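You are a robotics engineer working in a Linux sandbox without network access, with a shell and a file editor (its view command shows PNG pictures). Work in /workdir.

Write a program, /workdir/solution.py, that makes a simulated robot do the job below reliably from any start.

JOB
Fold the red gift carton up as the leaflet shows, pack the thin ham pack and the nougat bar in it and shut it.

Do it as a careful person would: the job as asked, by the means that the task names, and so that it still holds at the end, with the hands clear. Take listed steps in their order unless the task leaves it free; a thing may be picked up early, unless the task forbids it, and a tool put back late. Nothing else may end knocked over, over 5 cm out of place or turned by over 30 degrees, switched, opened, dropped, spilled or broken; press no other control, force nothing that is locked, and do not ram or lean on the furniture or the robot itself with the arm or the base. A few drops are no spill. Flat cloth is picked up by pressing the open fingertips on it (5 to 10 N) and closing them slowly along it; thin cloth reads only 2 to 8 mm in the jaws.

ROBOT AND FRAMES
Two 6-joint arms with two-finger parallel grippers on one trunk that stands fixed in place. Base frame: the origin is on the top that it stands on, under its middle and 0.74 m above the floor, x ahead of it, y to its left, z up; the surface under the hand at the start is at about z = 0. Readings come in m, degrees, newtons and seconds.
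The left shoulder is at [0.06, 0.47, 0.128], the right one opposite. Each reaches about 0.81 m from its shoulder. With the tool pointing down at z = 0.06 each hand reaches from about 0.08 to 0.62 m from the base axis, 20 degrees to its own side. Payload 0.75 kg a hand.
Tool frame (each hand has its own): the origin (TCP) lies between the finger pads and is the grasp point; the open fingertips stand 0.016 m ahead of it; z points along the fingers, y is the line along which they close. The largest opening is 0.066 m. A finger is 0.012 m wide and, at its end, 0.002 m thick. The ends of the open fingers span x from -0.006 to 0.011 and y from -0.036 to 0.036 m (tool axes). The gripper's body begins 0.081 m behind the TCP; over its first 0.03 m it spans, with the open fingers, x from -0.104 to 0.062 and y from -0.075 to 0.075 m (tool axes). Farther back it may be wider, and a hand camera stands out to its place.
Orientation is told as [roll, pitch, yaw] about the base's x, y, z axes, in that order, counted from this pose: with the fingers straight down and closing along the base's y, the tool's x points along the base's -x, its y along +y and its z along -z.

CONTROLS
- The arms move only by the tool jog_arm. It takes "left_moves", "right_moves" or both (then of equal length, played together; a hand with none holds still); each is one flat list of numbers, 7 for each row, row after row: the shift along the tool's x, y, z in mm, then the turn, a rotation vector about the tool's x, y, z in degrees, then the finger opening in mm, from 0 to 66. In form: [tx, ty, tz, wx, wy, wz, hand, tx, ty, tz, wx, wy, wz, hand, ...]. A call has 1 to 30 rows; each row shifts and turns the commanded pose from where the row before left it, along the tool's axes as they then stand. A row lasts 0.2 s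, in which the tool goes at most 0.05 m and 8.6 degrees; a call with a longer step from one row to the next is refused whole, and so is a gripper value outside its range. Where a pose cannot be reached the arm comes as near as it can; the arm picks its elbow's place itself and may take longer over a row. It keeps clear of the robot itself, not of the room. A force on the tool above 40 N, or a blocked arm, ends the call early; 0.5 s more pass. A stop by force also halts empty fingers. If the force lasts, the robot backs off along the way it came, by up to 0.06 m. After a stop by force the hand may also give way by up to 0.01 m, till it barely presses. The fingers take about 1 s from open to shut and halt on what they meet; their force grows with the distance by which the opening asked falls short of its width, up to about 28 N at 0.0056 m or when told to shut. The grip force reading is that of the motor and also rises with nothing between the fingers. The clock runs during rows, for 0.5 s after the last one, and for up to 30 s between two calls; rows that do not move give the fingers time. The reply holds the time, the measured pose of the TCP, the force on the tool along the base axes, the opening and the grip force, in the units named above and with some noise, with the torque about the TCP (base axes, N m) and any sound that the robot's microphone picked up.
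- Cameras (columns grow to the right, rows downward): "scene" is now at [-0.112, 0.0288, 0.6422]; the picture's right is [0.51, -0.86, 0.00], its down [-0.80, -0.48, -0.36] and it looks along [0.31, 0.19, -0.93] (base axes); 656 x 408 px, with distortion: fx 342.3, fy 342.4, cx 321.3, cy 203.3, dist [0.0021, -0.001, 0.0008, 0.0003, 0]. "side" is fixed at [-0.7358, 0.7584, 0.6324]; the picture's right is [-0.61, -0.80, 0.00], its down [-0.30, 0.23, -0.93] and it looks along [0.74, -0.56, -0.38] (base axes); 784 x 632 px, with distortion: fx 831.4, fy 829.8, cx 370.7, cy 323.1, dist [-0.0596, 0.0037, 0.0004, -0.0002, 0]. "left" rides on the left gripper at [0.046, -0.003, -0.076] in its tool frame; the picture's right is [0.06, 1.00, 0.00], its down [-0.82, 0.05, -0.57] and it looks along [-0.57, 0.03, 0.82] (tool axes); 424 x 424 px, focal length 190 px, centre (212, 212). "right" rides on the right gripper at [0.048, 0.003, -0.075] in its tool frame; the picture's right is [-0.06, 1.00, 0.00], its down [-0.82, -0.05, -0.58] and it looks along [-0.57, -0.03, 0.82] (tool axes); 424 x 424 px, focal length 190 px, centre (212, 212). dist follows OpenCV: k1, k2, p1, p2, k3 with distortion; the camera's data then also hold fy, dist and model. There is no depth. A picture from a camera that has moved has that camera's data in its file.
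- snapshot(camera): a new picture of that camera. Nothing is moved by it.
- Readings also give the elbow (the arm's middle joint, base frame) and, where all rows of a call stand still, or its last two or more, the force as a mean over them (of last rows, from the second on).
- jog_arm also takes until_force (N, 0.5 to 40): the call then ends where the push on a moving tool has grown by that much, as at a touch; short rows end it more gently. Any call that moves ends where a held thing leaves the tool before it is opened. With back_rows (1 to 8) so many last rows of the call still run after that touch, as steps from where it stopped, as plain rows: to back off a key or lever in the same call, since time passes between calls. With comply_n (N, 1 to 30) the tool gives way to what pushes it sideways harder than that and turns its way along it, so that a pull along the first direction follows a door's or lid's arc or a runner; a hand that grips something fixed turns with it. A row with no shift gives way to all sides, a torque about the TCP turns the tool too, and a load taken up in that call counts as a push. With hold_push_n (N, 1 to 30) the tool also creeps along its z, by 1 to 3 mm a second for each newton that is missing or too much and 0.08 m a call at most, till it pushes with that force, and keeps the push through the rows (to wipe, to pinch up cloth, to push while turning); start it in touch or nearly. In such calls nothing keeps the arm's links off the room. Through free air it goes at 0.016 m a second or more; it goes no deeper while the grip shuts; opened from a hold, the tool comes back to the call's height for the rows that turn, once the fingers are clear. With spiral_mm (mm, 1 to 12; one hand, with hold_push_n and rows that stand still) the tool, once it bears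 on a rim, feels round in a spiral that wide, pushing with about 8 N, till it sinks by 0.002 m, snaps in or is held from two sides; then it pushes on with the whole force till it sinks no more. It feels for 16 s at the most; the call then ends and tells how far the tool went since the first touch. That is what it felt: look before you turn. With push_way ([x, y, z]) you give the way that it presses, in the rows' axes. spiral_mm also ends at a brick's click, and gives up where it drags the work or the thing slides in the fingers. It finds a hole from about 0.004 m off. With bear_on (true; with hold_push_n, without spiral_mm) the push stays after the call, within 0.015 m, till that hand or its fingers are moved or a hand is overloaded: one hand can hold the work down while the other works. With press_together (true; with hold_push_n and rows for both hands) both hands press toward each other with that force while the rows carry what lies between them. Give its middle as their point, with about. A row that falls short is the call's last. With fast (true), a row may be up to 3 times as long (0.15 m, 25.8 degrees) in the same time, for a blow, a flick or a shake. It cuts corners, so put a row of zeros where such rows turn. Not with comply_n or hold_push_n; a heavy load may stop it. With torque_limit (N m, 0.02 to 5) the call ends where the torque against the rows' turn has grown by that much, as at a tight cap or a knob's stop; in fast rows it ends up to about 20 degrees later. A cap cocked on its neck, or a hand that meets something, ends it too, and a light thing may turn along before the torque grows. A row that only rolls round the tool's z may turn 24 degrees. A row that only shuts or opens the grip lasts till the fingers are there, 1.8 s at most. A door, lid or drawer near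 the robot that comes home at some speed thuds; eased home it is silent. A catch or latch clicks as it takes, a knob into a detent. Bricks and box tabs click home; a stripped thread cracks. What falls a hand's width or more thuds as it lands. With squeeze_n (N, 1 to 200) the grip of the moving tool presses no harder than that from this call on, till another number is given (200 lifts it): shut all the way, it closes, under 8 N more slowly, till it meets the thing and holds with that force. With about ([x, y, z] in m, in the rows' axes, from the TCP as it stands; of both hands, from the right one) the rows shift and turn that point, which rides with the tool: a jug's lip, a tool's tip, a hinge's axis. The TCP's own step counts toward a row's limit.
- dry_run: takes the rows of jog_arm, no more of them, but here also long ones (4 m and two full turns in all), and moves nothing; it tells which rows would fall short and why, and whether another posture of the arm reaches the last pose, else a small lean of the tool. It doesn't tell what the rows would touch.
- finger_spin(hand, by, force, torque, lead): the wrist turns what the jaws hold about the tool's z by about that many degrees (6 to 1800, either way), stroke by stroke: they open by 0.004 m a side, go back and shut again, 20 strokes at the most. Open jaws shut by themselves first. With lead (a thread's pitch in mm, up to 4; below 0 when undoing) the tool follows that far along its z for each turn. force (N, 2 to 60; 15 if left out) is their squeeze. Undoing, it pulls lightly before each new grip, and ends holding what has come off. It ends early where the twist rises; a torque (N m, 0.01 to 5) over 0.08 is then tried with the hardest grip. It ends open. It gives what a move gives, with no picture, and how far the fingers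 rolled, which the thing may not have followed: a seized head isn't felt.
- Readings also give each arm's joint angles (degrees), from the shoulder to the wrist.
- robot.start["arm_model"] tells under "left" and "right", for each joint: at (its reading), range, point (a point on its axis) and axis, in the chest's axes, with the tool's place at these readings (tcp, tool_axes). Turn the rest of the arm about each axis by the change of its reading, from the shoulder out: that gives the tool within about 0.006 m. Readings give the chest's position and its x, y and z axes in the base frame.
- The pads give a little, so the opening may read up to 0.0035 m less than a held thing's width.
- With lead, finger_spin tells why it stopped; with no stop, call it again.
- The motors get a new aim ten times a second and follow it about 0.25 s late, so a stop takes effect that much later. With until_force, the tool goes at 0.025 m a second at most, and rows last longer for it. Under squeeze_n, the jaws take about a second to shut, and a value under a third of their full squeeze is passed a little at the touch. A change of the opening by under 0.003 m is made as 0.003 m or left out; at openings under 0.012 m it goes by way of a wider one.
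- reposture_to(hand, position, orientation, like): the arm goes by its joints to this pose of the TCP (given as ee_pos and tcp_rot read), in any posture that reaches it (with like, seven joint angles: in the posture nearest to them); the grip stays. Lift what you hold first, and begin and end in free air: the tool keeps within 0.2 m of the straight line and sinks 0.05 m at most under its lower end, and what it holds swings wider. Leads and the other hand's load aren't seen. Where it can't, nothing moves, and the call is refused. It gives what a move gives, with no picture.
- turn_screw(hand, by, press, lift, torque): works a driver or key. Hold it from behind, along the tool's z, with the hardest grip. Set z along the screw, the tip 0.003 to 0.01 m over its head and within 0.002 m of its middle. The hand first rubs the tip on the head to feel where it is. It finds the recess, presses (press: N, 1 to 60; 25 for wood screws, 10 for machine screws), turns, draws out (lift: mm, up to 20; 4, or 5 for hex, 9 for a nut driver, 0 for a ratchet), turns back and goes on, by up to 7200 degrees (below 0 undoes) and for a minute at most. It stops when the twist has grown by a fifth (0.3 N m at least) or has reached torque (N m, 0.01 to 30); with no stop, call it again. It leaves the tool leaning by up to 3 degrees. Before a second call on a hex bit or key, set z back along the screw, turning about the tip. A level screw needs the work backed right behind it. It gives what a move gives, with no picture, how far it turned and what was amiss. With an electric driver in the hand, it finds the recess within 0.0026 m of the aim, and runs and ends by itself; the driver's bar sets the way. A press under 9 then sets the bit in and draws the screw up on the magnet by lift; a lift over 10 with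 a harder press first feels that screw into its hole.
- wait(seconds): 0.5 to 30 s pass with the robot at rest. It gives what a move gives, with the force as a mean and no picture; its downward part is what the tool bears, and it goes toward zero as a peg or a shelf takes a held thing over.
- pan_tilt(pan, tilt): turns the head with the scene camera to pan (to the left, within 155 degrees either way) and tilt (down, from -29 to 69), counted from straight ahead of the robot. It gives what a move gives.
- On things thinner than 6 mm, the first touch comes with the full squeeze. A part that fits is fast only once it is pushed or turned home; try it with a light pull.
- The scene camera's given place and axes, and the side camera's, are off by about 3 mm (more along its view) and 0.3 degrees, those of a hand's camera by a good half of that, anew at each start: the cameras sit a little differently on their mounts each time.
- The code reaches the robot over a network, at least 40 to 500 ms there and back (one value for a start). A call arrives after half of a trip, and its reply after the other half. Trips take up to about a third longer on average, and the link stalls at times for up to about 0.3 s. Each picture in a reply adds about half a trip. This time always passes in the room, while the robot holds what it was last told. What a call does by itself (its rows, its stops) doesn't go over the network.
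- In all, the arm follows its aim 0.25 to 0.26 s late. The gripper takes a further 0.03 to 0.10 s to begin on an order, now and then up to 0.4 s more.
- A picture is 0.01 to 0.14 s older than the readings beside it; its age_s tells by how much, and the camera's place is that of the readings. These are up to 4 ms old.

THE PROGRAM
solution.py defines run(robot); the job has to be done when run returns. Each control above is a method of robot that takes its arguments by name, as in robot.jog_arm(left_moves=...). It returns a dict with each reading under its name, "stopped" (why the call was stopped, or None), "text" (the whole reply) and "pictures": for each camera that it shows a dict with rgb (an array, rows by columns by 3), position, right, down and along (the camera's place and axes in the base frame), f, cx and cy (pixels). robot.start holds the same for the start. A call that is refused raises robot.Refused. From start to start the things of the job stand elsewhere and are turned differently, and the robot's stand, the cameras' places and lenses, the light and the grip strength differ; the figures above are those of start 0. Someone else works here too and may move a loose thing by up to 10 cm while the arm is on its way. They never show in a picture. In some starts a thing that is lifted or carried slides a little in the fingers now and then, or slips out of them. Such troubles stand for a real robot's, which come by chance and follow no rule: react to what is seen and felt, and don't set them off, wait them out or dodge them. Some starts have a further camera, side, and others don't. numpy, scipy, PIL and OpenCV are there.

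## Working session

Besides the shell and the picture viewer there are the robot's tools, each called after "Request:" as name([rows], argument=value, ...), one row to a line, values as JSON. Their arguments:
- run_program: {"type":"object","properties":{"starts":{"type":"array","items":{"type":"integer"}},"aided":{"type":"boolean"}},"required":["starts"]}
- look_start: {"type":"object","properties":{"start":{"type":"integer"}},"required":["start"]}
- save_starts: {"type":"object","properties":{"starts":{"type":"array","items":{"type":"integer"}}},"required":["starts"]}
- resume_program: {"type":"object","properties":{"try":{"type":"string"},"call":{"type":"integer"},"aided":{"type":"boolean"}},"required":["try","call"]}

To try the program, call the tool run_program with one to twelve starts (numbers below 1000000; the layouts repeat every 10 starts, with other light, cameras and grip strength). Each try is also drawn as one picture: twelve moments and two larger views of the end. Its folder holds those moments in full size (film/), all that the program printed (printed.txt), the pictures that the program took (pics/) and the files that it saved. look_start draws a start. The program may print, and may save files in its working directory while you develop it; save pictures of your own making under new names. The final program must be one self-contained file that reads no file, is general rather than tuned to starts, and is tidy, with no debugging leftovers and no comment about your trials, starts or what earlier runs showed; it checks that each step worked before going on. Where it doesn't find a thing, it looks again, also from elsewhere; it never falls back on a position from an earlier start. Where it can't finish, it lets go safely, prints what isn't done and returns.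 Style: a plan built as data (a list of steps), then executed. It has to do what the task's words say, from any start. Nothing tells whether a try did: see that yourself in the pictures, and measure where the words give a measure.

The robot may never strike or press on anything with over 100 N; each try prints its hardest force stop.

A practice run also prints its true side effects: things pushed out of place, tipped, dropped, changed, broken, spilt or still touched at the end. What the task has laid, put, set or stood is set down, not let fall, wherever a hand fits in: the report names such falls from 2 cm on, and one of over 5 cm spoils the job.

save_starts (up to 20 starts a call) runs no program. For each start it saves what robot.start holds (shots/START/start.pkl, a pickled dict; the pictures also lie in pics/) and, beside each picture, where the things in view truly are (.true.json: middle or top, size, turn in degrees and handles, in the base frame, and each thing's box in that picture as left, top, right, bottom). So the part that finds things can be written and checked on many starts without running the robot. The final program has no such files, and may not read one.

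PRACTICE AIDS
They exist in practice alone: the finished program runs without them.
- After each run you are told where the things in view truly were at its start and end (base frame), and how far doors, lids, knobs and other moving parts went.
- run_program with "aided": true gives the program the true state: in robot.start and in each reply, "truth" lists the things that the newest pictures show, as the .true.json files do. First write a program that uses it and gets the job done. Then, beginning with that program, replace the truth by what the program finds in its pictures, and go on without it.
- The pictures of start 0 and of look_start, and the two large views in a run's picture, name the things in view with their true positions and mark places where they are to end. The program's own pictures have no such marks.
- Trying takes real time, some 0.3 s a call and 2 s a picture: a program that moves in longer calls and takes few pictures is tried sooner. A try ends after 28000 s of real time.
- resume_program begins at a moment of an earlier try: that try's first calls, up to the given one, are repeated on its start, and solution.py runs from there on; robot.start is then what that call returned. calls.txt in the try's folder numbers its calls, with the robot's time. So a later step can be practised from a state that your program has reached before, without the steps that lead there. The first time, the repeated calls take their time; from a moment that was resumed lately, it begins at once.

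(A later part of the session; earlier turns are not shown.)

```bash
cd /workdir && ls && wc -l src/*.py
```

```text
aid.py
cal1.py
cal2.py
crop.py
dev.sh
dv.py
ed.py
geo.py
keep
last.sh
lg.sh
lib.py
ln.sh
log.txt
mk.sh
mont.py
old
pics
plot.py
res.py
runs
shots
show.py
sm.sh
solution.py
src
start0
v
w1.py
w2.py
w3.py
  355 src/a_motion.py
  304 src/b_vision.py
  165 src/c_cell.py
  214 src/d_table.py
  392 src/e_fold.py
   70 src/f_plan.py
 1500 total
```

```bash
cd /workdir && cat src/a_motion.py
```

```text
"""Fold the gift carton, pack the ham and the nougat in it, and shut it.

Lengths are in mm, angles in degrees and forces in N unless a name says otherwise.
The carton's frame has its origin under the middle of the floor panel, x along the
long walls, y toward the lid and z up.
"""
import re
from copy import copy
from dataclasses import dataclass, replace

import cv2
import numpy as np
from scipy.optimize import least_squares
from scipy.spatial.transform import Rotation

LEFT, RIGHT = "left", "right"
OTHER = {LEFT: RIGHT, RIGHT: LEFT}
SIDE = {LEFT: -1, RIGHT: 1}


class Failed(Exception):
    """A step could not be carried out."""


# ---------------------------------------------------------------- geometry

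def turn(x=0.0, y=0.0, z=0.0):
    """Matrix of a rotation vector in degrees."""
    return cv2.Rodrigues(np.radians([float(x), float(y), float(z)]))[0]


def turn_vector(matrix):
    return np.degrees(Rotation.from_matrix(matrix).as_rotvec())


def cos(angle):
    return np.cos(np.radians(angle))


def sin(angle):
    return np.sin(np.radians(angle))


def wrap(angle):
    return (angle + 180.0) % 360.0 - 180.0


def azimuth(vector):
    return np.degrees(np.arctan2(vector[1], vector[0]))


def on_table(place, point=(0.0, 0.0, 0.0)):
    """Where a point of a thing at `place` (x, y, yaw) is."""
    return np.array([place[0], place[1], 0.0]) + np.asarray(point) @ turn(z=place[2]).T


def apart(place, other):
    """The distance and the angle between two places."""
    return np.hypot(place[0] - other[0], place[1] - other[1]), abs(wrap(place[2] - other[2]))


def aim(camera, lean=0.0, toward=0.0):
    """Tool axes: fingers down, the hand camera on the side `camera` (an azimuth),
    then the gripper's body leant by `lean` toward the azimuth `toward`."""
    return (turn(-lean * sin(toward), lean * cos(toward), 0) @ turn(z=camera)
            @ np.diag([1.0, -1.0, -1.0]))


def tilt(camera, out, front):
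    """Tool axes with the gripper's body leant outward and toward the front."""
    return aim(camera, np.hypot(out, front), azimuth((out, -front)))


def rolled(roll, out):
    """Tool axes leant outward, the jaws' line then turned about the lid's hinge."""
    return turn(x=roll) @ aim(0, out, 0)


# ---------------------------------------------------------------- the arms

SHOULDER = {LEFT: np.array([60.0, 470.0, 128.0]), RIGHT: np.array([60.0, -470.0, 128.0])}
UPPER_ARM, FOREARM, HAND_LENGTH = np.array([60.0, 0.0, 300.0]), 300.0, 199.7
FLANGE = np.array([[0.0, 0.0, 1.0], [0.0, 1.0, 0.0], [-1.0, 0.0, 0.0]])
POINTING_DOWN = np.diag([-1.0, 1.0, -1.0])
FINGERTIP = np.array([3.0, 0.0, 16.0])
OPEN = 66.0
JOINT_SIGN = {LEFT: np.array([-1, 1, 1, -1, 1, -1]), RIGHT: np.ones(6)}
JOINT_LOW = np.array([-172.0, -101.0, 22.0, -172.0, 8.0, -172.0])
JOINT_HIGH = np.array([172.0, 67.0, 175.0, 172.0, 123.0, 172.0])
STIFFNESS = np.radians([108.0, 250.0, 255.0, 53.0, 104.0, 25.0])   # N m per degree
FRICTION_LAG = np.array([0.31, 0.08, 0.48, 0.19, 0.12, 0.32])
LAG_PER_LOAD = np.array([0.0, 0.147, 0.0, 0.0, 0.0, 0.0])


def chain(hand, q):
    """Fingertip, tool axes, joint axes and joint places for the joint angles q."""
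    waist = turn(z=q[0])
    upper = waist @ turn(y=q[1])
    fore = upper @ turn(y=q[2] - 90)
    rolled = fore @ turn(x=q[3])
    bent = rolled @ turn(y=q[4])
    axes = bent @ turn(x=q[5]) @ FLANGE
    shoulder = SHOULDER[hand]
    elbow = shoulder + upper @ UPPER_ARM
    wrist = elbow + fore[:, 0] * FOREARM
    tip = wrist + axes[:, 2] * HAND_LENGTH + axes @ FINGERTIP
    joint_axes = np.array([waist[:, 2], waist[:, 1], waist[:, 1], fore[:, 0], rolled[:, 1], bent[:, 0]])
    return tip, axes, joint_axes, np.array([shoulder, shoulder, elbow, wrist, wrist, wrist])


def forward(hand, q):
    return chain(hand, q)[:2]


def inverse(hand, tip, axes):
    """The joint angles for a pose, with the elbow up and the wrist bent down; None if out of range."""
    wrist = tip - axes @ FINGERTIP - axes[:, 2] * HAND_LENGTH - SHOULDER[hand]
    upper = np.linalg.norm(UPPER_ARM)
    crook = np.degrees(np.arctan2(UPPER_ARM[0], UPPER_ARM[2]))
    stretch = (wrist @ wrist - upper ** 2 - FOREARM ** 2) / (2 * upper * FOREARM)
    if abs(stretch) > 1:
        return None
    bend = np.degrees(np.arccos(stretch))
    q0 = azimuth(wrist)
    q1 = np.degrees(np.arctan2(np.hypot(*wrist[:2]), wrist[2])
                    - np.arctan2(FOREARM * sin(bend), upper + FOREARM * stretch)) - crook
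    q2 = bend + crook
    m = (turn(z=q0) @ turn(y=q1 + q2 - 90)).T @ axes @ FLANGE.T
    q = np.r_[q0, q1, q2, np.degrees([np.arctan2(m[1, 0], -m[2, 0]), np.arccos(np.clip(m[0, 0], -1, 1)),
                                      np.arctan2(m[0, 1], m[0, 2])])]
    return q if np.all(q > JOINT_LOW) and np.all(q < JOINT_HIGH) else None


def nearest(hand, tip, axes, near, stride):
    """Joint angles within `stride` of `near` for a pose; at the arm's limits the tool's axes give a little."""
    def misses(q):
        reached, reached_axes = forward(hand, q)
        return np.r_[reached - tip, turn_vector(axes.T @ reached_axes) / 5]

    q = inverse(hand, tip, axes)
    if q is None or np.abs(q - near).max() > stride:
        low, high = np.maximum(JOINT_LOW, near - stride), np.minimum(JOINT_HIGH, near + stride)
        result = least_squares(misses, np.clip(near, low + 0.1, high - 0.1), bounds=(low, high), xtol=1e-3)
        if np.linalg.norm(result.fun) > 5:
            raise Failed(f"the {hand} hand cannot reach {tip.round()}")
        q = result.x
    return q


def joint_loads(hand, q, push):
    """Joint torques (N m): from the arm's own weight, and from pushing with the fingertip."""
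    tip, axes, joint_axes, places = chain(hand, q)
    shoulder, elbow, wrist = places[0], places[2], places[3]
    centres = np.array([(shoulder + elbow) / 2, (elbow + wrist) / 2, wrist + 0.15 * (elbow - wrist),
                        wrist + 40 * axes[:, 2], tip - axes @ [28, 0, 121]])
    weights = np.array([3.98, 2.84, 1.99, 1.42, 3.41])
    carried = np.arange(1, 6)[None, :] >= np.arange(6)[:, None]
    levers = np.cross(joint_axes[:, None], centres[None] - places[:, None]) / 1000
    return -(levers[..., 2] * carried) @ weights, np.cross(joint_axes, tip - places) @ push / 1000


@dataclass
class To:
    """A waypoint; what is left out stays as it was.

    With `jaw` (a direction) the point is that of the fingertip on that side, not the
    middle between the two. `push` is the force to bear on whatever is there. `free`
    goes there by the joints instead of along a straight line.
    """
    point: object = None
    axes: object = None
    gap: float = None
    push: object = None
    jaw: object = None
    speed: float = 130.0
    seconds: float = 0.0
    free: bool = False


class Arm:
    """One arm: its calibration, its aim, and the rows that take it to a new aim."""

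    def __init__(self, hand, reading):
        self.hand = hand
        self.offset = np.zeros(6)       # true joint angles less the read ones
        self.gap = min(OPEN, 1000 * reading[hand + "_gripper_width"])
        self.adopt(reading)

    def read_pose(self, reading):
        axes = Rotation.from_euler("xyz", reading[self.hand + "_tcp_rot"], degrees=True).as_matrix()
        axes = axes @ POINTING_DOWN
        return 1000 * np.array(reading[self.hand + "_ee_pos"]) + axes @ FINGERTIP, axes

    def read_joints(self, reading):
        coarse = np.delete(reading[self.hand + "_joint angles"], 2) * JOINT_SIGN[self.hand]
        fine = inverse(self.hand, *self.read_pose(reading))
        return coarse if fine is None or np.abs(fine - coarse).max() > 2 else fine

    def adopt(self, reading):
        """Take the measured pose as the aim, as the robot does after a stop."""
        self.q = self.read_joints(reading) + self.offset
        self.sent = self.read_pose(reading)
        self.lag, self.push = np.zeros(6), np.zeros(3)

    def command(self, q, push):
        """The pose to ask for so that the soft arm comes to q and pushes as wanted."""
        weight, pushing = joint_loads(self.hand, q, push)
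        lag = (FRICTION_LAG + LAG_PER_LOAD * np.abs(weight)) * self.lag
        asked = q - self.offset + lag + (pushing - weight) / STIFFNESS
        return forward(self.hand, np.clip(asked, JOINT_LOW - 2, JOINT_HIGH + 2))

    def poses_to(self, tip, axes, gap, push, way):
        """The poses to ask for, one for each row, on the way to a new aim."""
        tip0, axes0 = forward(self.hand, self.q)
        q0, gap0, push0 = self.q, self.gap, self.push
        twist = turn_vector(axes0.T @ axes)
        if way.free:
            goal = nearest(self.hand, tip, axes, q0, 360)
            change = np.abs(goal - q0)
            count = max(change[:3].sum() / 4, change[1:].sum() / 9, np.linalg.norm(twist) / 6)
        else:
            count = np.linalg.norm(twist) / min(7, way.speed / 8)
        count = max(count, np.linalg.norm(tip - tip0) / (0.2 * way.speed),
                    np.linalg.norm(push - push0) / 7, way.seconds / 0.2, 1)
        count = int(np.ceil(count - 1e-6))
        poses = []
        for share in np.arange(1, count + 1) / count:
            if way.free:
                q = q0 + share * (goal - q0)
            else:
                q = nearest(self.hand, tip0 + share * (tip - tip0), axes0 @ turn(*(share * twist)), self.q, 40)
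            self.lag = np.clip(self.lag + (q - self.q) / 0.08, -1, 1)
            self.q, self.gap, self.push = q, gap0 + share * (gap - gap0), push0 + share * (push - push0)
            poses.append((*self.command(q, self.push), self.gap))
        return poses

    def row_toward(self, tip, axes, gap):
        """One row from the last pose sent toward this one, and whether it gets there."""
        tip0, axes0 = self.sent
        centre0 = tip0 - axes0 @ FINGERTIP
        shift, twist = tip - axes @ FINGERTIP - centre0, turn_vector(axes0.T @ axes)
        count = int(max(np.linalg.norm(shift) / 49, np.linalg.norm(twist) / 8.5)) + 1
        axes = axes0 @ turn(*(twist / count))
        self.sent = centre0 + shift / count + axes @ FINGERTIP, axes
        return [round(float(value), 4) for value in (*(axes0.T @ shift / count), *(twist / count), gap)], count == 1


class Rig:
    """Both arms, moved in a frame on the table.

    In the carton's frame the left hand's waypoints are mirrored, so that +x is each
    hand's own side and one set of figures serves both ends of the carton.
    """

    def __init__(self, robot):
        self.robot = robot
        self.reading, self.clicks = robot.start, 0
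        self.arms = {hand: Arm(hand, robot.start) for hand in SIDE}
        self.use_frame()

    def use_frame(self, place=(0.0, 0.0, 0.0), mirrored=False):
        self.origin = on_table(place)
        self.frame = {hand: turn(z=place[2]) @ np.diag([SIDE[hand] if mirrored else 1, 1, 1]) for hand in SIDE}

    def to_base(self, hand, point, axes):
        frame = self.frame[hand]
        return self.origin + frame @ point, frame @ axes @ np.diag([1, round(np.linalg.det(frame)), 1])

    def to_frame(self, hand, point, axes):
        frame = self.frame[hand]
        return frame.T @ (point - self.origin), frame.T @ axes @ np.diag([1, round(np.linalg.det(frame)), 1])

    def pose(self, hand):
        """The middle between the fingertips and the tool's axes, by the latest reading."""
        arm = self.arms[hand]
        return self.to_frame(hand, *forward(hand, arm.read_joints(self.reading) + arm.offset))

    def width(self, hand):
        return 1000 * self.reading[hand + "_gripper_width"]

    def plan(self, hand, ways):
        """An arm as it is after the waypoints, and the poses that take it through them."""
        arm, poses = copy(self.arms[hand]), []
        for way in ways:
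            tip, axes = self.to_frame(hand, *forward(hand, arm.q))
            axes = axes if way.axes is None else way.axes
            gap = arm.gap if way.gap is None else way.gap
            push = arm.push if way.push is None else self.frame[hand] @ np.array(way.push, float)
            if way.point is not None:
                tip = np.array(way.point, float)
                if way.jaw is not None:
                    tip -= axes[:, 1] * np.sign(axes[:, 1] @ way.jaw) * gap / 2
            poses += arm.poses_to(*self.to_base(hand, tip, axes), gap, push, way)
        return arm, poses

    def can_move(self, hand, *ways):
        try:
            self.plan(hand, ways)
        except Failed:
            return False
        return True

    def move(self, hand, *ways, carrying=False, **options):
        """Play the waypoints. Card that leaves the fingers is no reason to stop, unless `carrying`."""
        arm, poses = self.plan(hand, ways)
        self.arms[hand], done = arm, 0
        while done < len(poses):
            rows, aims = [], []
            while done < len(poses) and len(aims) < 30:
                row, arrived = arm.row_toward(*poses[done])
                rows += row
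                aims.append(done)
                done += arrived
            self.note(self.robot.jog_arm(**{hand + "_moves": rows}, **options))
            trouble = self.reading["stopped"] or "".join(re.findall(r"out of reach", self.reading["text"]))
            row = re.search(r"row (\d+).*left the tool", trouble)
            if row and not carrying:
                done = aims[min(int(row[1]), len(aims)) - 1]
                self.send(OTHER[hand], *self.arms[OTHER[hand]].sent)
                self.send(hand, *poses[done][:2])
            elif trouble:
                self.anchor()
                raise Failed(f"a move ended early ({trouble.split(';')[0]})")

    def note(self, reading):
        self.reading = reading
        self.clicks += len(re.findall(r"heard:.*click", reading["text"]))

    def pause(self, seconds):
        self.note(self.robot.wait(seconds=seconds))

    def send(self, hand, tip, axes):
        """Ask for a pose outright: a stop makes both arms forget the one that their rows count from."""
        self.note(self.robot.reposture_to(
            hand=hand, position=list((tip - axes @ FINGERTIP) / 1000),
            orientation=list(Rotation.from_matrix(axes @ POINTING_DOWN).as_euler("xyz", degrees=True)),
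            like=list(self.reading[hand + "_joint angles"])))
        self.arms[hand].sent = tip, axes

    def anchor(self):
        """Have both hands stay where they are."""
        for arm in self.arms.values():
            arm.adopt(self.reading)
        for hand, arm in self.arms.items():
            self.send(hand, *arm.command(arm.q, arm.push))

    def has_room(self, hand, point, axes):
        """Whether the hand gets straight to a pose without meeting the robot's own body."""
        arm, q = self.arms[hand], inverse(hand, *self.to_base(hand, np.array(point, float), axes))
        if q is None:
            return False
        (tip0, axes0), (tip, axes) = arm.sent, arm.command(q, arm.push)
        shift = axes0.T @ (tip - axes @ FINGERTIP - tip0) + FINGERTIP
        row = [float(value) for value in (*shift, *turn_vector(axes0.T @ axes), OPEN)]
        return "fall short" not in self.robot.dry_run(**{hand + "_moves": row})["text"]
```

```bash
cd /workdir && cat src/b_vision.py src/c_cell.py
```

```text
# ---------------------------------------------------------------- pictures

CARD_REDNESS, GREY_REDNESS = 0.27, 0.065


def tones(rgb):
    """Brightness, redness and yellowness, weighted so that each tells about as much."""
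    red, green, blue = np.moveaxis(rgb, -1, 0)
    return np.dstack([0.3 * green, 200 * (red - green) / (red + green + 10), 180 * (green - blue) / (green + blue + 10)])


class Picture:
    """A picture, balanced on the table's colour, with the place of its camera."""

    def __init__(self, data):
        self.position = 1000 * np.array(data["position"])
        self.axes = Rotation.from_matrix(np.column_stack([data[k] for k in ("right", "down", "along")])).as_matrix()
        self.focal = np.array([data["f"], data.get("fy", data["f"])])
        self.centre = np.array([data["cx"], data["cy"]])
        self.distortion = data.get("dist", np.zeros(5))
        self.rgb = cv2.GaussianBlur(data["rgb"].astype(np.float32), (0, 0), 0.7)
        red, green = self.rgb[..., 0], self.rgb[..., 1]
        redness = (red - green) / (red + green + 10)
        wood = (redness > 0.07) & (redness < 0.22) & (green > 50) & (red < 240)
        ratio = np.median(red[wood] / green[wood]) if wood.mean() > 0.02 else 1.32
        burnt = red > 245
        red *= 1.32 / ratio
        self.excess = red - 1.32 * green
        redness = (red - green) / (red + green + 10)
        self.tones = tones(self.rgb)
        self.card = (redness > CARD_REDNESS).astype(np.float32)
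        self.wood = ((redness > GREY_REDNESS) & (redness <= CARD_REDNESS)).astype(np.float32)
        bare = (redness > GREY_REDNESS) | (green > 140)
        self.clear = (bare & (redness <= CARD_REDNESS) & ~(burnt & (redness > 0.18))).astype(np.float32)

    def moved(self, shift, twist, pivot):
        """The same picture with its camera turned about a point and shifted."""
        picture, rotation = copy(self), turn(*twist)
        picture.position = pivot + rotation @ (self.position - pivot) + shift
        picture.axes = rotation @ self.axes
        return picture

    def project(self, points):
        seen = (points - self.position) @ self.axes
        x, y = np.moveaxis(np.clip(seen[..., :2] / np.maximum(seen[..., 2:], 5), -8, 8), -1, 0)
        k1, k2, p1, p2, k3 = self.distortion
        r = np.minimum(x * x + y * y, 3)
        gain = 1 + r * (k1 + r * (k2 + r * k3))
        return self.centre + self.focal * np.stack([x * gain + 2 * p1 * x * y + p2 * (r + 2 * x * x),
                                                    y * gain + 2 * p2 * x * y + p1 * (r + 2 * y * y)], -1)

    def from_above(self, layer, middle, yaw, half, step):
        """A layer of the picture as it lies on a level plane round `middle`."""
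        grid = np.meshgrid(np.arange(-half[0], half[0] + 0.01, step), np.arange(-half[1], half[1] + 0.01, step), [0.0])
        pixels = self.project(np.stack(grid, -1)[:, :, 0] @ turn(z=yaw).T + middle)
        return sample(layer, pixels)


def sample(layer, pixels):
    return cv2.remap(layer, pixels.astype(np.float32), None, cv2.INTER_LINEAR)


def overlap(image, template):
    return cv2.matchTemplate(image, template, cv2.TM_CCORR)


def likeness(image, template):
    """Correlation with the template, marked down where the pattern is much fainter."""
    strength = cv2.matchTemplate(image, template, cv2.TM_CCOEFF) / np.sum((template - template.mean((0, 1))) ** 2)
    return cv2.matchTemplate(image, template, cv2.TM_CCOEFF_NORMED) * np.clip(strength / 0.6, 0, 1)


def search(picture, layer, template, step, middle, reach, yaws, match):
    """Score and place (x, y, yaw) of the best match of a template seen from above.

    `reach` is one figure, or one for along the template and one for across it.
    """
    reach = step * np.ceil(np.divide(reach, step))
    half = reach + step * (np.array(template.shape[1::-1]) - 1) / 2
    best = (-np.inf, None)
    for yaw in yaws:
        _, score, _, peak = cv2.minMaxLoc(match(picture.from_above(layer, middle, yaw, half, step), template))
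        if score > best[0]:
            spot = middle[:2] + turn(z=yaw)[:2, :2] @ (step * np.array(peak) - reach)
            best = score, np.array([*spot, wrap(yaw)])
    return best


# ---------------------------------------------------------------- the carton

CARD = 3.0
MIDDLE = np.array([0.0, 45.0, 0.0])     # of the flat blank


def lay_out_panels():
    """Each panel's parent, a point and the axis of its hinge, and its outline on the flat blank."""
    def whole(half):
        return half + [(-x, y) for x, y in reversed(half)]

    panels = {
        "floor": (None, (0, 43.5), (-1, 0), whole([(85.6, -43.5), (85.6, 43.5)])),
        "front": ("floor", (0, -43.5), (-1, 0),
                  whole([(3, -86), (8.5, -90), (11, -96.4), (82.3, -96.4), (82.3, -43.5)])),
        "back": (None, (0, 43.5), (1, 0), whole([(82.3, 43.5), (82.3, 96.5)])),
        "lid": ("back", (0, 96.5), (1, 0), whole([(74.3, 96.5), (74.3, 180.3)])),
        "tuck": ("lid", (0, 180.3), (1, 0),
                 whole([(69.8, 180.3), (69.8, 206), (68.2, 213), (64.5, 219.5), (57, 225.5), (45, 228)])),
    }
    ear = [(82.3, 47), (118, 47), (122.2, 52), (122.2, 78.5), (97, 93.8), (82.3, 95)]
    wing = [(74.3, 99), (82.8, 101), (90.8, 104.5), (98.5, 110.5), (108.5, 120.8), (118.5, 135.5),
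            (118.3, 158.8), (74.3, 174.5)]
    for hand, side in SIDE.items():
        for name, parent, outline in (
                ("front ear", "front", [(x, -y) for x, y in ear]), ("back ear", "back", ear), ("wing", "lid", wing),
                ("outer wall", "floor", [(85.6, -45), (138.7, -45), (138.7, 45), (85.6, 45)]),
                ("wall top", f"{hand} outer wall", [(138.7, -41), (145.5, -41), (145.5, 41), (138.7, 41)]),
                ("inner wall", f"{hand} wall top", [(145.5, -41), (196.8, -37.8), (196.8, 37.8), (145.5, 41)])):
            panels[f"{hand} {name}"] = (parent, (side * outline[0][0], 0), (0, -side),
                                        [(side * x, y) for x, y in outline])
    return panels


PANELS = lay_out_panels()
PLACE = ("x", "y", "yaw")
SPREADS = {"x": 6, "y": 6, "yaw": 3, "front": 2, "back": 4, "lid": 8, "tuck": 8, "left wing": 5, "right wing": 5}
FAIR_FIT, GOOD_FIT = 0.6, 0.75
CAMERA = ("shift x", "shift y", "shift z", "twist x", "twist y", "twist z")


def flat_blank(place):
    """A shape: the carton's place, the angle at each panel's hinge, and a correction of the camera."""
    return {**dict.fromkeys((*PANELS, *CAMERA), 0.0), **dict(zip(PLACE, place))}


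def place_of(shape):
    return np.array([shape[key] for key in PLACE])


def rim(outline):
    """Points along an outline, each with a second one a millimetre farther out."""
    corners = np.array(outline, float)
    edges = np.roll(corners, -1, 0) - corners
    sense = np.sign(np.sum(corners[:, 0] * edges[:, 1] - corners[:, 1] * edges[:, 0]))
    points = []
    for corner, edge in zip(corners, edges):
        length = np.linalg.norm(edge)
        count, along = int(length / 5) + 1, edge / length
        for share in (np.arange(count) + 0.5) / count:
            points.append(corner + share * edge + [[0, 0], [sense * along[1], -sense * along[0]], along])
    return np.array(points)


RIMS = {name: rim(panel[3]) for name, panel in PANELS.items()}


def faces(shape, picture, outlines):
    """Where the given points of each panel lie, on the face that looks toward the camera."""
    poses, found = {None: (turn(z=shape["yaw"]), np.array([shape["x"], shape["y"], 0.0]))}, []
    for name, (parent, point, axis, _) in PANELS.items():
        rotation, origin = poses[parent]
        hinge, pivot = turn(axis[0] * shape[name], axis[1] * shape[name]), np.array([*point, CARD / 2])
        rotation, origin = poses[name] = rotation @ hinge, origin + rotation @ (pivot - hinge @ pivot)
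        upper = rotation[:, 2] @ (picture.position - origin) > CARD / 2
        found.append(outlines[name] @ rotation[:, :2].T + origin + rotation[:, 2] * CARD * upper)
    return found


def silhouette(shape, picture, scale=1):
    mask = np.zeros(np.multiply(picture.card.shape, scale), np.uint8)
    for face in faces(shape, picture, {name: np.array(panel[3]) for name, panel in PANELS.items()}):
        cv2.fillPoly(mask, [np.round(8 * scale * picture.project(face)).astype(np.int32)], 1, shift=3)
    return mask


def agreement(shape, picture):
    """Card less bare table within the shape's silhouette, in square millimetres."""
    pixel = np.linalg.norm(picture.position - [shape["x"], shape["y"], 0]) / picture.focal[0]
    return pixel ** 2 * np.sum(silhouette(shape, picture) * (picture.card - picture.clear))


def corrected(picture, shape):
    change = np.array([shape[key] for key in CAMERA])
    return picture.moved(change[:3], change[3:], picture.position)


def find_edges(shape, picture, reach):
    """For the rim points on the silhouette: index, normal, and the nearest edge of red card.

    Also gives how many of them aren't hidden by a hand.
    """
    picture = corrected(picture, shape)
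    points = np.concatenate(faces(shape, picture, RIMS))
    at, outward, along = np.moveaxis(picture.project(points), 1, 0)
    normal = (along - at) @ [[0, -1], [1, 0]]
    normal /= np.linalg.norm(normal, axis=1, keepdims=True) + 1e-9
    normal *= np.sign(np.sum(normal * (outward - at), 1, keepdims=True))
    scale = 4
    inside = sample(silhouette(shape, picture, scale).astype(np.float32),
                    scale * (at[:, None] + normal[:, None] * np.array([-3, -1.5, 0.6, 2, 4])[:, None]))
    chosen = np.flatnonzero((inside[:, :2].min(1) > 0.5) & (inside[:, 2:].max(1) < 0.5))
    if len(chosen) == 0:
        return chosen, normal[chosen], at[chosen], 0
    at, normal = at[chosen], normal[chosen]
    steps = np.arange(-reach, reach + 0.1, 0.5)

    def profile(layer, shift):
        return sample(layer, at[:, None] + normal[:, None] * (steps[:, None] + shift))

    fall = profile(picture.excess, -1) - profile(picture.excess, 1)
    likely = fall * (profile(picture.card, -2) > 0.5) * (profile(picture.clear, 3) + profile(picture.clear, 4) > 1)
    likely[:, 1:-1] *= fall[:, 1:-1] >= np.maximum(fall[:, :-2], fall[:, 2:])
    peak = np.argmax((likely * np.exp(-(steps / reach / 1.5) ** 2))[:, 1:-1], 1) + 1
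    rows = np.arange(len(peak))
    before, top, after = (fall[rows, peak + i] for i in (-1, 0, 1))
    good = likely[rows, peak] > 6
    offset = steps[peak] + 0.25 * (before - after) / np.minimum(before - 2 * top + after, -1e-6)
    known = picture.card + picture.clear
    in_view = np.minimum(profile(known, -2), profile(known, 4))[:, len(steps) // 2] > 0.9
    return chosen[good], normal[good], (at + normal * offset[:, None])[good], np.sum(in_view | good)


def fit(shape, pictures, spreads, reaches=(7, 4, 2.5, 2)):
    """Fit the figures named in `spreads` to the carton's outline.

    Gives the new shape, the number of rim points that lie on an edge, and their share
    of those in view.
    """
    def changed(steps):
        return {**shape, **{key: shape[key] + step * spreads[key] for key, step in zip(spreads, steps)}}

    def misses(steps):
        trial, found = changed(steps), []
        for picture, (chosen, normal, edge, _) in zip(pictures, edges):
            picture = corrected(picture, trial)
            points = np.concatenate(faces(trial, picture, RIMS))[chosen, 0]
            found.append(np.sum((picture.project(points) - edge) * normal, 1))
        return np.concatenate(found)

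    steps = np.zeros(len(spreads))
    for reach in reaches:
        edges = [find_edges(changed(steps), picture, reach) for picture in pictures]
        for _ in range(3):
            miss = misses(steps)
            slopes = np.array([(misses(steps + 0.01 * unit) - miss) / 0.01 for unit in np.eye(len(steps))])
            weighted = slopes / (1 + (4 * miss / reach) ** 2)
            steps -= np.linalg.solve(weighted @ slopes.T + np.eye(len(steps)), weighted @ miss + steps)
    on_edge = np.sum(np.abs(misses(steps)) < 1)
    return changed(steps), on_edge, on_edge / max(1, sum(edge[3] for edge in edges))


def fit_carton(shape, pictures, loose):
    """How well the carton fits near `shape`, and its shape; each hinge in `loose` may be at any of its angles."""
    for hinge, angles in loose.items():
        angle = max(angles, key=lambda angle: sum(agreement({**shape, hinge: angle}, p) for p in pictures)
                    - 2 * abs(angle - shape[hinge]))
        shape = {**shape, hinge: angle}
    shape, points, share = fit(shape, pictures, {**SPREADS, **dict.fromkeys(loose, 8)})
    return share * (points > 45), shape


def find_carton(shape, picture, reach, turning, step=5.0):
    """The shape shifted by up to `reach` and turned by up to `turning` to where it fits best."""
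    middle, best = np.array([shape["x"], shape["y"], CARD]), (-np.inf, None)
    for yaw in shape["yaw"] + np.arange(-turning, turning + 1, 5):
        mask = silhouette({**shape, "yaw": yaw}, picture).astype(np.float32)
        template = picture.from_above(mask, middle, 0, (280, 280), step)
        score, spot = search(picture, picture.card - picture.clear, template, step, middle, reach, [0], overlap)
        if score > best[0]:
            best = score, {**shape, "x": spot[0], "y": spot[1], "yaw": wrap(yaw)}
    return best[1]


# ---------------------------------------------------------------- the goods

TABLE_COLOUR, SHADED_CARD = (100, 76, 56), (60, 22, 22)


@dataclass(frozen=True)
class Goods:
    """A thing to pack: its size, and its top as coloured patches (x from, x to, y from, y to)."""
    name: str
    size: tuple
    patches: tuple

    def template(self, step, ground):
        half = step * np.round((np.array(self.size[:2]) / 2 + 8) / step)
        x, y = np.meshgrid(np.arange(-half[0], half[0] + 0.01, step / 4), np.arange(-half[1], half[1] + 0.01, step / 4))
        image = np.full((*x.shape, 3), ground, np.float32)
        for (x0, x1, y0, y1), colour in self.patches:
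            image[(x > x0) & (x < x1) & (y > y0) & (y < y1)] = colour
        return tones(cv2.GaussianBlur(image, (0, 0), 3)[::4, ::4])

    def find(self, picture, middle, reach, yaws, step, ground=TABLE_COLOUR):
        """Score and place of the best likeness round `middle`, a point at the height of its top."""
        return search(picture, picture.tones, self.template(step, ground), step, np.array(middle, float), reach, yaws,
                      likeness)


HAM = Goods("ham pack", (110, 38, 17), (((-55, 55, -18, 18), (135, 55, 55)), ((-53, 53, 12, 18), (195, 175, 150)),
                                        ((-24, 12, -14, 12), (55, 50, 45))))
NOUGAT = Goods("nougat bar", (115, 34, 16), (((-57, 57, -17, 17), (205, 195, 170)),
                                             ((-57, -27, -17, 17), (55, 100, 55)), ((-18, 51, -9, 11), (175, 145, 125))))


# ---------------------------------------------------------------- arms and cameras together

SCENE = "scene"
WORK_PLACE = np.array([300.0, 0.0, -88.0])
LOOKOUTS = (((230, -40, 260), aim(0, 15, 0)), ((450, -20, 230), aim(-90, 5, -90)), ((250, -130, 240), aim(0)))


class Cell(Rig):
    """The arms, the cameras with their calibration, and what is known of the carton."""

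    def __init__(self, robot):
        super().__init__(robot)
        self.mounts = {}
        for hand, arm in self.arms.items():
            tip, axes = arm.read_pose(robot.start)
            picture = Picture(robot.start["pictures"][hand])
            self.mounts[hand] = axes.T @ (picture.position - tip), axes.T @ picture.axes
        self.camera_errors = {camera: np.zeros(6) for camera in (LEFT, RIGHT, SCENE)}
        self.shape = None                   # the carton as it was last seen
        self.folds = {}                     # the angles that its hinges are taken to have
        self.holds = dict.fromkeys(SIDE)    # where each hand holds it down
        self.places = {}                    # where the goods were last seen

    def camera_pose(self, hand, q, error):
        tip, axes = forward(hand, q)
        offset, mount = self.mounts[hand]
        return tip + axes @ (offset + error[:3]), axes @ turn(*error[3:]) @ mount

    def picture(self, camera):
        """A new picture, with its camera where calibration puts it."""
        picture = Picture(self.robot.snapshot(camera=camera)["pictures"][camera])
        error = self.camera_errors[camera]
        if camera == SCENE:
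            return picture.moved(error[:3], error[3:], picture.position)
        arm, (offset, mount) = self.arms[camera], self.mounts[camera]
        axes = picture.axes @ mount.T
        read = arm.read_joints(self.reading)
        joints = inverse(camera, picture.position - axes @ offset, axes)
        picture.joints = read if joints is None else joints
        picture.position, picture.axes = self.camera_pose(camera, picture.joints + arm.offset, error)
        return picture

    def look(self, loose=None, cameras=(SCENE,)):
        """Find the carton anew, and let waypoints count from it; each hinge in `loose` may be at any of its angles."""
        shape = {**flat_blank(place_of(self.shape)), **self.folds}
        if shape["back"] < 30 and not any(spot and spot.on_floor for spot in self.holds.values()):
            shape.update(floor=shape["back"], back=0)       # it rests on the lid, with the floor in the air
        pictures = [self.picture(camera) for camera in cameras]
        loose = loose or {}
        all_loose = {**{hinge: shape[hinge] + np.arange(-100, 41, 10) for hinge in PANELS if hinge in self.folds}, **loose}
        share, found = fit_carton(shape, pictures, loose)
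        for reach, turning, hinges in ((0, 0, all_loose), (150, 45, loose), (150, 45, all_loose), (300, 180, loose)):
            if share < GOOD_FIT:
                start = find_carton(shape, pictures[0], reach, turning)
                share, found = max((share, found), fit_carton(start, pictures, hinges), key=lambda result: result[0])
        if share < FAIR_FIT:
            raise Failed("the carton isn't seen in the shape that it should have")
        self.shape = found
        self.use_carton_frame()
        return found

    def use_carton_frame(self):
        self.use_frame(place_of(self.shape), mirrored=True)

    def park(self, hand):
        """Take a hand that is in free air up and out to its own side."""
        self.use_frame(WORK_PLACE, mirrored=True)
        tip, _ = self.pose(hand)
        self.move(hand, To((*tip[:2], max(tip[2], 110)), push=(0, 0, 0)), To((340, 10, 190), aim(0, 15, 0), free=True))
        if self.shape:
            self.use_carton_frame()

    def survey(self):
        """Pictures of the whole table, one after another: the head's, then the hands' from above."""
        yield self.picture(SCENE)
        for hand in SIDE:
            for point, axes in LOOKOUTS:
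                self.use_frame(WORK_PLACE, mirrored=True)
                self.move(hand, To(point, axes, OPEN, free=True), To(seconds=0.4))
                picture = self.picture(hand)
                self.park(hand)
                yield picture


# ---------------------------------------------------------------- finding the blank, and calibration

# Views of the flat blank: the camera's side, the hand's lean, where it leans, the distance.
VIEWS = ((90, 25, -60, 240), (90, 20, 60, 240), (45, 40, -45, 230), (0, 35, 45, 250), (0, 50, 0, 270),
         (-60, 40, -45, 280), (-90, 55, 25, 260), (-110, 50, 0, 300), (-120, 25, -60, 300))
SIGHT = np.array([-0.28, 0.0, 0.96])    # the hand camera's best line of sight, in the tool's axes


def find_blank(cell, attempt):
    cell.robot.pan_tilt(pan=0, tilt=58)
    cell.anchor()
    for hand in SIDE:
        cell.park(hand)
    for picture in cell.survey():
        share, shape = fit_carton(find_carton(flat_blank((250, 0, 0)), picture, 400, 180), [picture], {})
        if share > FAIR_FIT:
            cell.shape = shape
            return
    raise Failed("the flat carton isn't seen")


def sight_blank(cell, hand, views):
    """Joint angles, and the camera's place and axes in the blank's frame, for each view in reach."""
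    blank = flat_blank(place_of(cell.shape))
    middle = on_table(place_of(blank), MIDDLE)
    outward = SIDE[hand] * (SHOULDER[hand] + [200, 0, 0] - middle)
    cell.use_frame((*middle[:2], azimuth(outward)), mirrored=True)
    sightings = []
    for camera, lean, toward, distance in views:
        axes = aim(camera, lean, toward)
        tip = [20, -10, 0] - axes @ (distance * SIGHT + cell.mounts[hand][0])
        wrist = cell.to_base(hand, tip - 215 * axes[:, 2], axes)[0]
        ways = To(tip, axes, OPEN, free=True), To(seconds=0.4)
        if wrist[0] > 480 or np.linalg.norm((wrist - SHOULDER[hand])[:2]) < 130 or not cell.can_move(hand, *ways):
            continue
        cell.move(hand, *ways)
        picture = cell.picture(hand)
        shape, points, share = fit(find_carton(blank, picture, 70, 10), [picture],
                                   dict(zip(CAMERA, (15, 15, 15, 4, 4, 4))), (20, 12, 7, 4, 2.5, 2))
        if points > 100 and share > 0.7:
            seen, rotation = corrected(picture, shape), turn(z=-shape["yaw"])
            sightings.append((picture.joints, rotation @ (seen.position - on_table(place_of(shape))),
                              rotation @ seen.axes))
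    cell.park(hand)
    return sightings


def calibrate(cell, attempt, views, least):
    """Find the joints' offsets and the cameras' errors from views of the flat blank."""
    before = place_of(cell.look())
    sightings = {hand: sight_blank(cell, hand, views) for hand in SIDE}
    picture = cell.picture(SCENE)
    if max(apart(place_of(cell.look()), before)) > 2 or min(map(len, sightings.values())) < least:
        raise Failed("too few steady views of the blank")
    arm_spreads = [3, 3, 3, 3, 3, 3, 2, 2, 2, 0.2, 0.2, 0.2]
    spreads = np.array([4, 4, 0.5, *arm_spreads, *arm_spreads])

    def misses(steps):
        figures, found = steps * spreads, [steps]
        place = before + figures[:3]
        for hand, errors in zip(SIDE, figures[3:].reshape(2, 12)):
            for joints, position, axes in sightings[hand]:
                model_position, model_axes = cell.camera_pose(hand, joints + errors[:6], errors[6:])
                position, axes = on_table(place, position), turn(z=place[2]) @ axes
                found += [(position - model_position + (axes - model_axes) @ [0, -60, 170]) / 0.7,
                          turn_vector(axes @ model_axes.T) / 0.2]
        return np.concatenate(found)

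    result = least_squares(misses, np.zeros(len(spreads)), loss="soft_l1", f_scale=2)
    if np.median(np.abs(result.fun[len(spreads):])) > 2:
        raise Failed("the views of the blank don't agree")
    figures = result.x * spreads
    for hand, errors in zip(SIDE, figures[3:].reshape(2, 12)):
        arm = cell.arms[hand]
        arm.q, arm.offset, cell.camera_errors[hand] = arm.q + errors[:6] - arm.offset, errors[:6], errors[6:]
    cell.shape = flat_blank(before + figures[:3])
    shape, _, _ = fit(cell.shape, [picture], dict(zip(CAMERA, (3, 3, 4, 0.3, 0.3, 0.3))))
    cell.camera_errors[SCENE] = cell.camera_errors[SCENE] + [shape[key] for key in CAMERA]
    cell.use_carton_frame()
```

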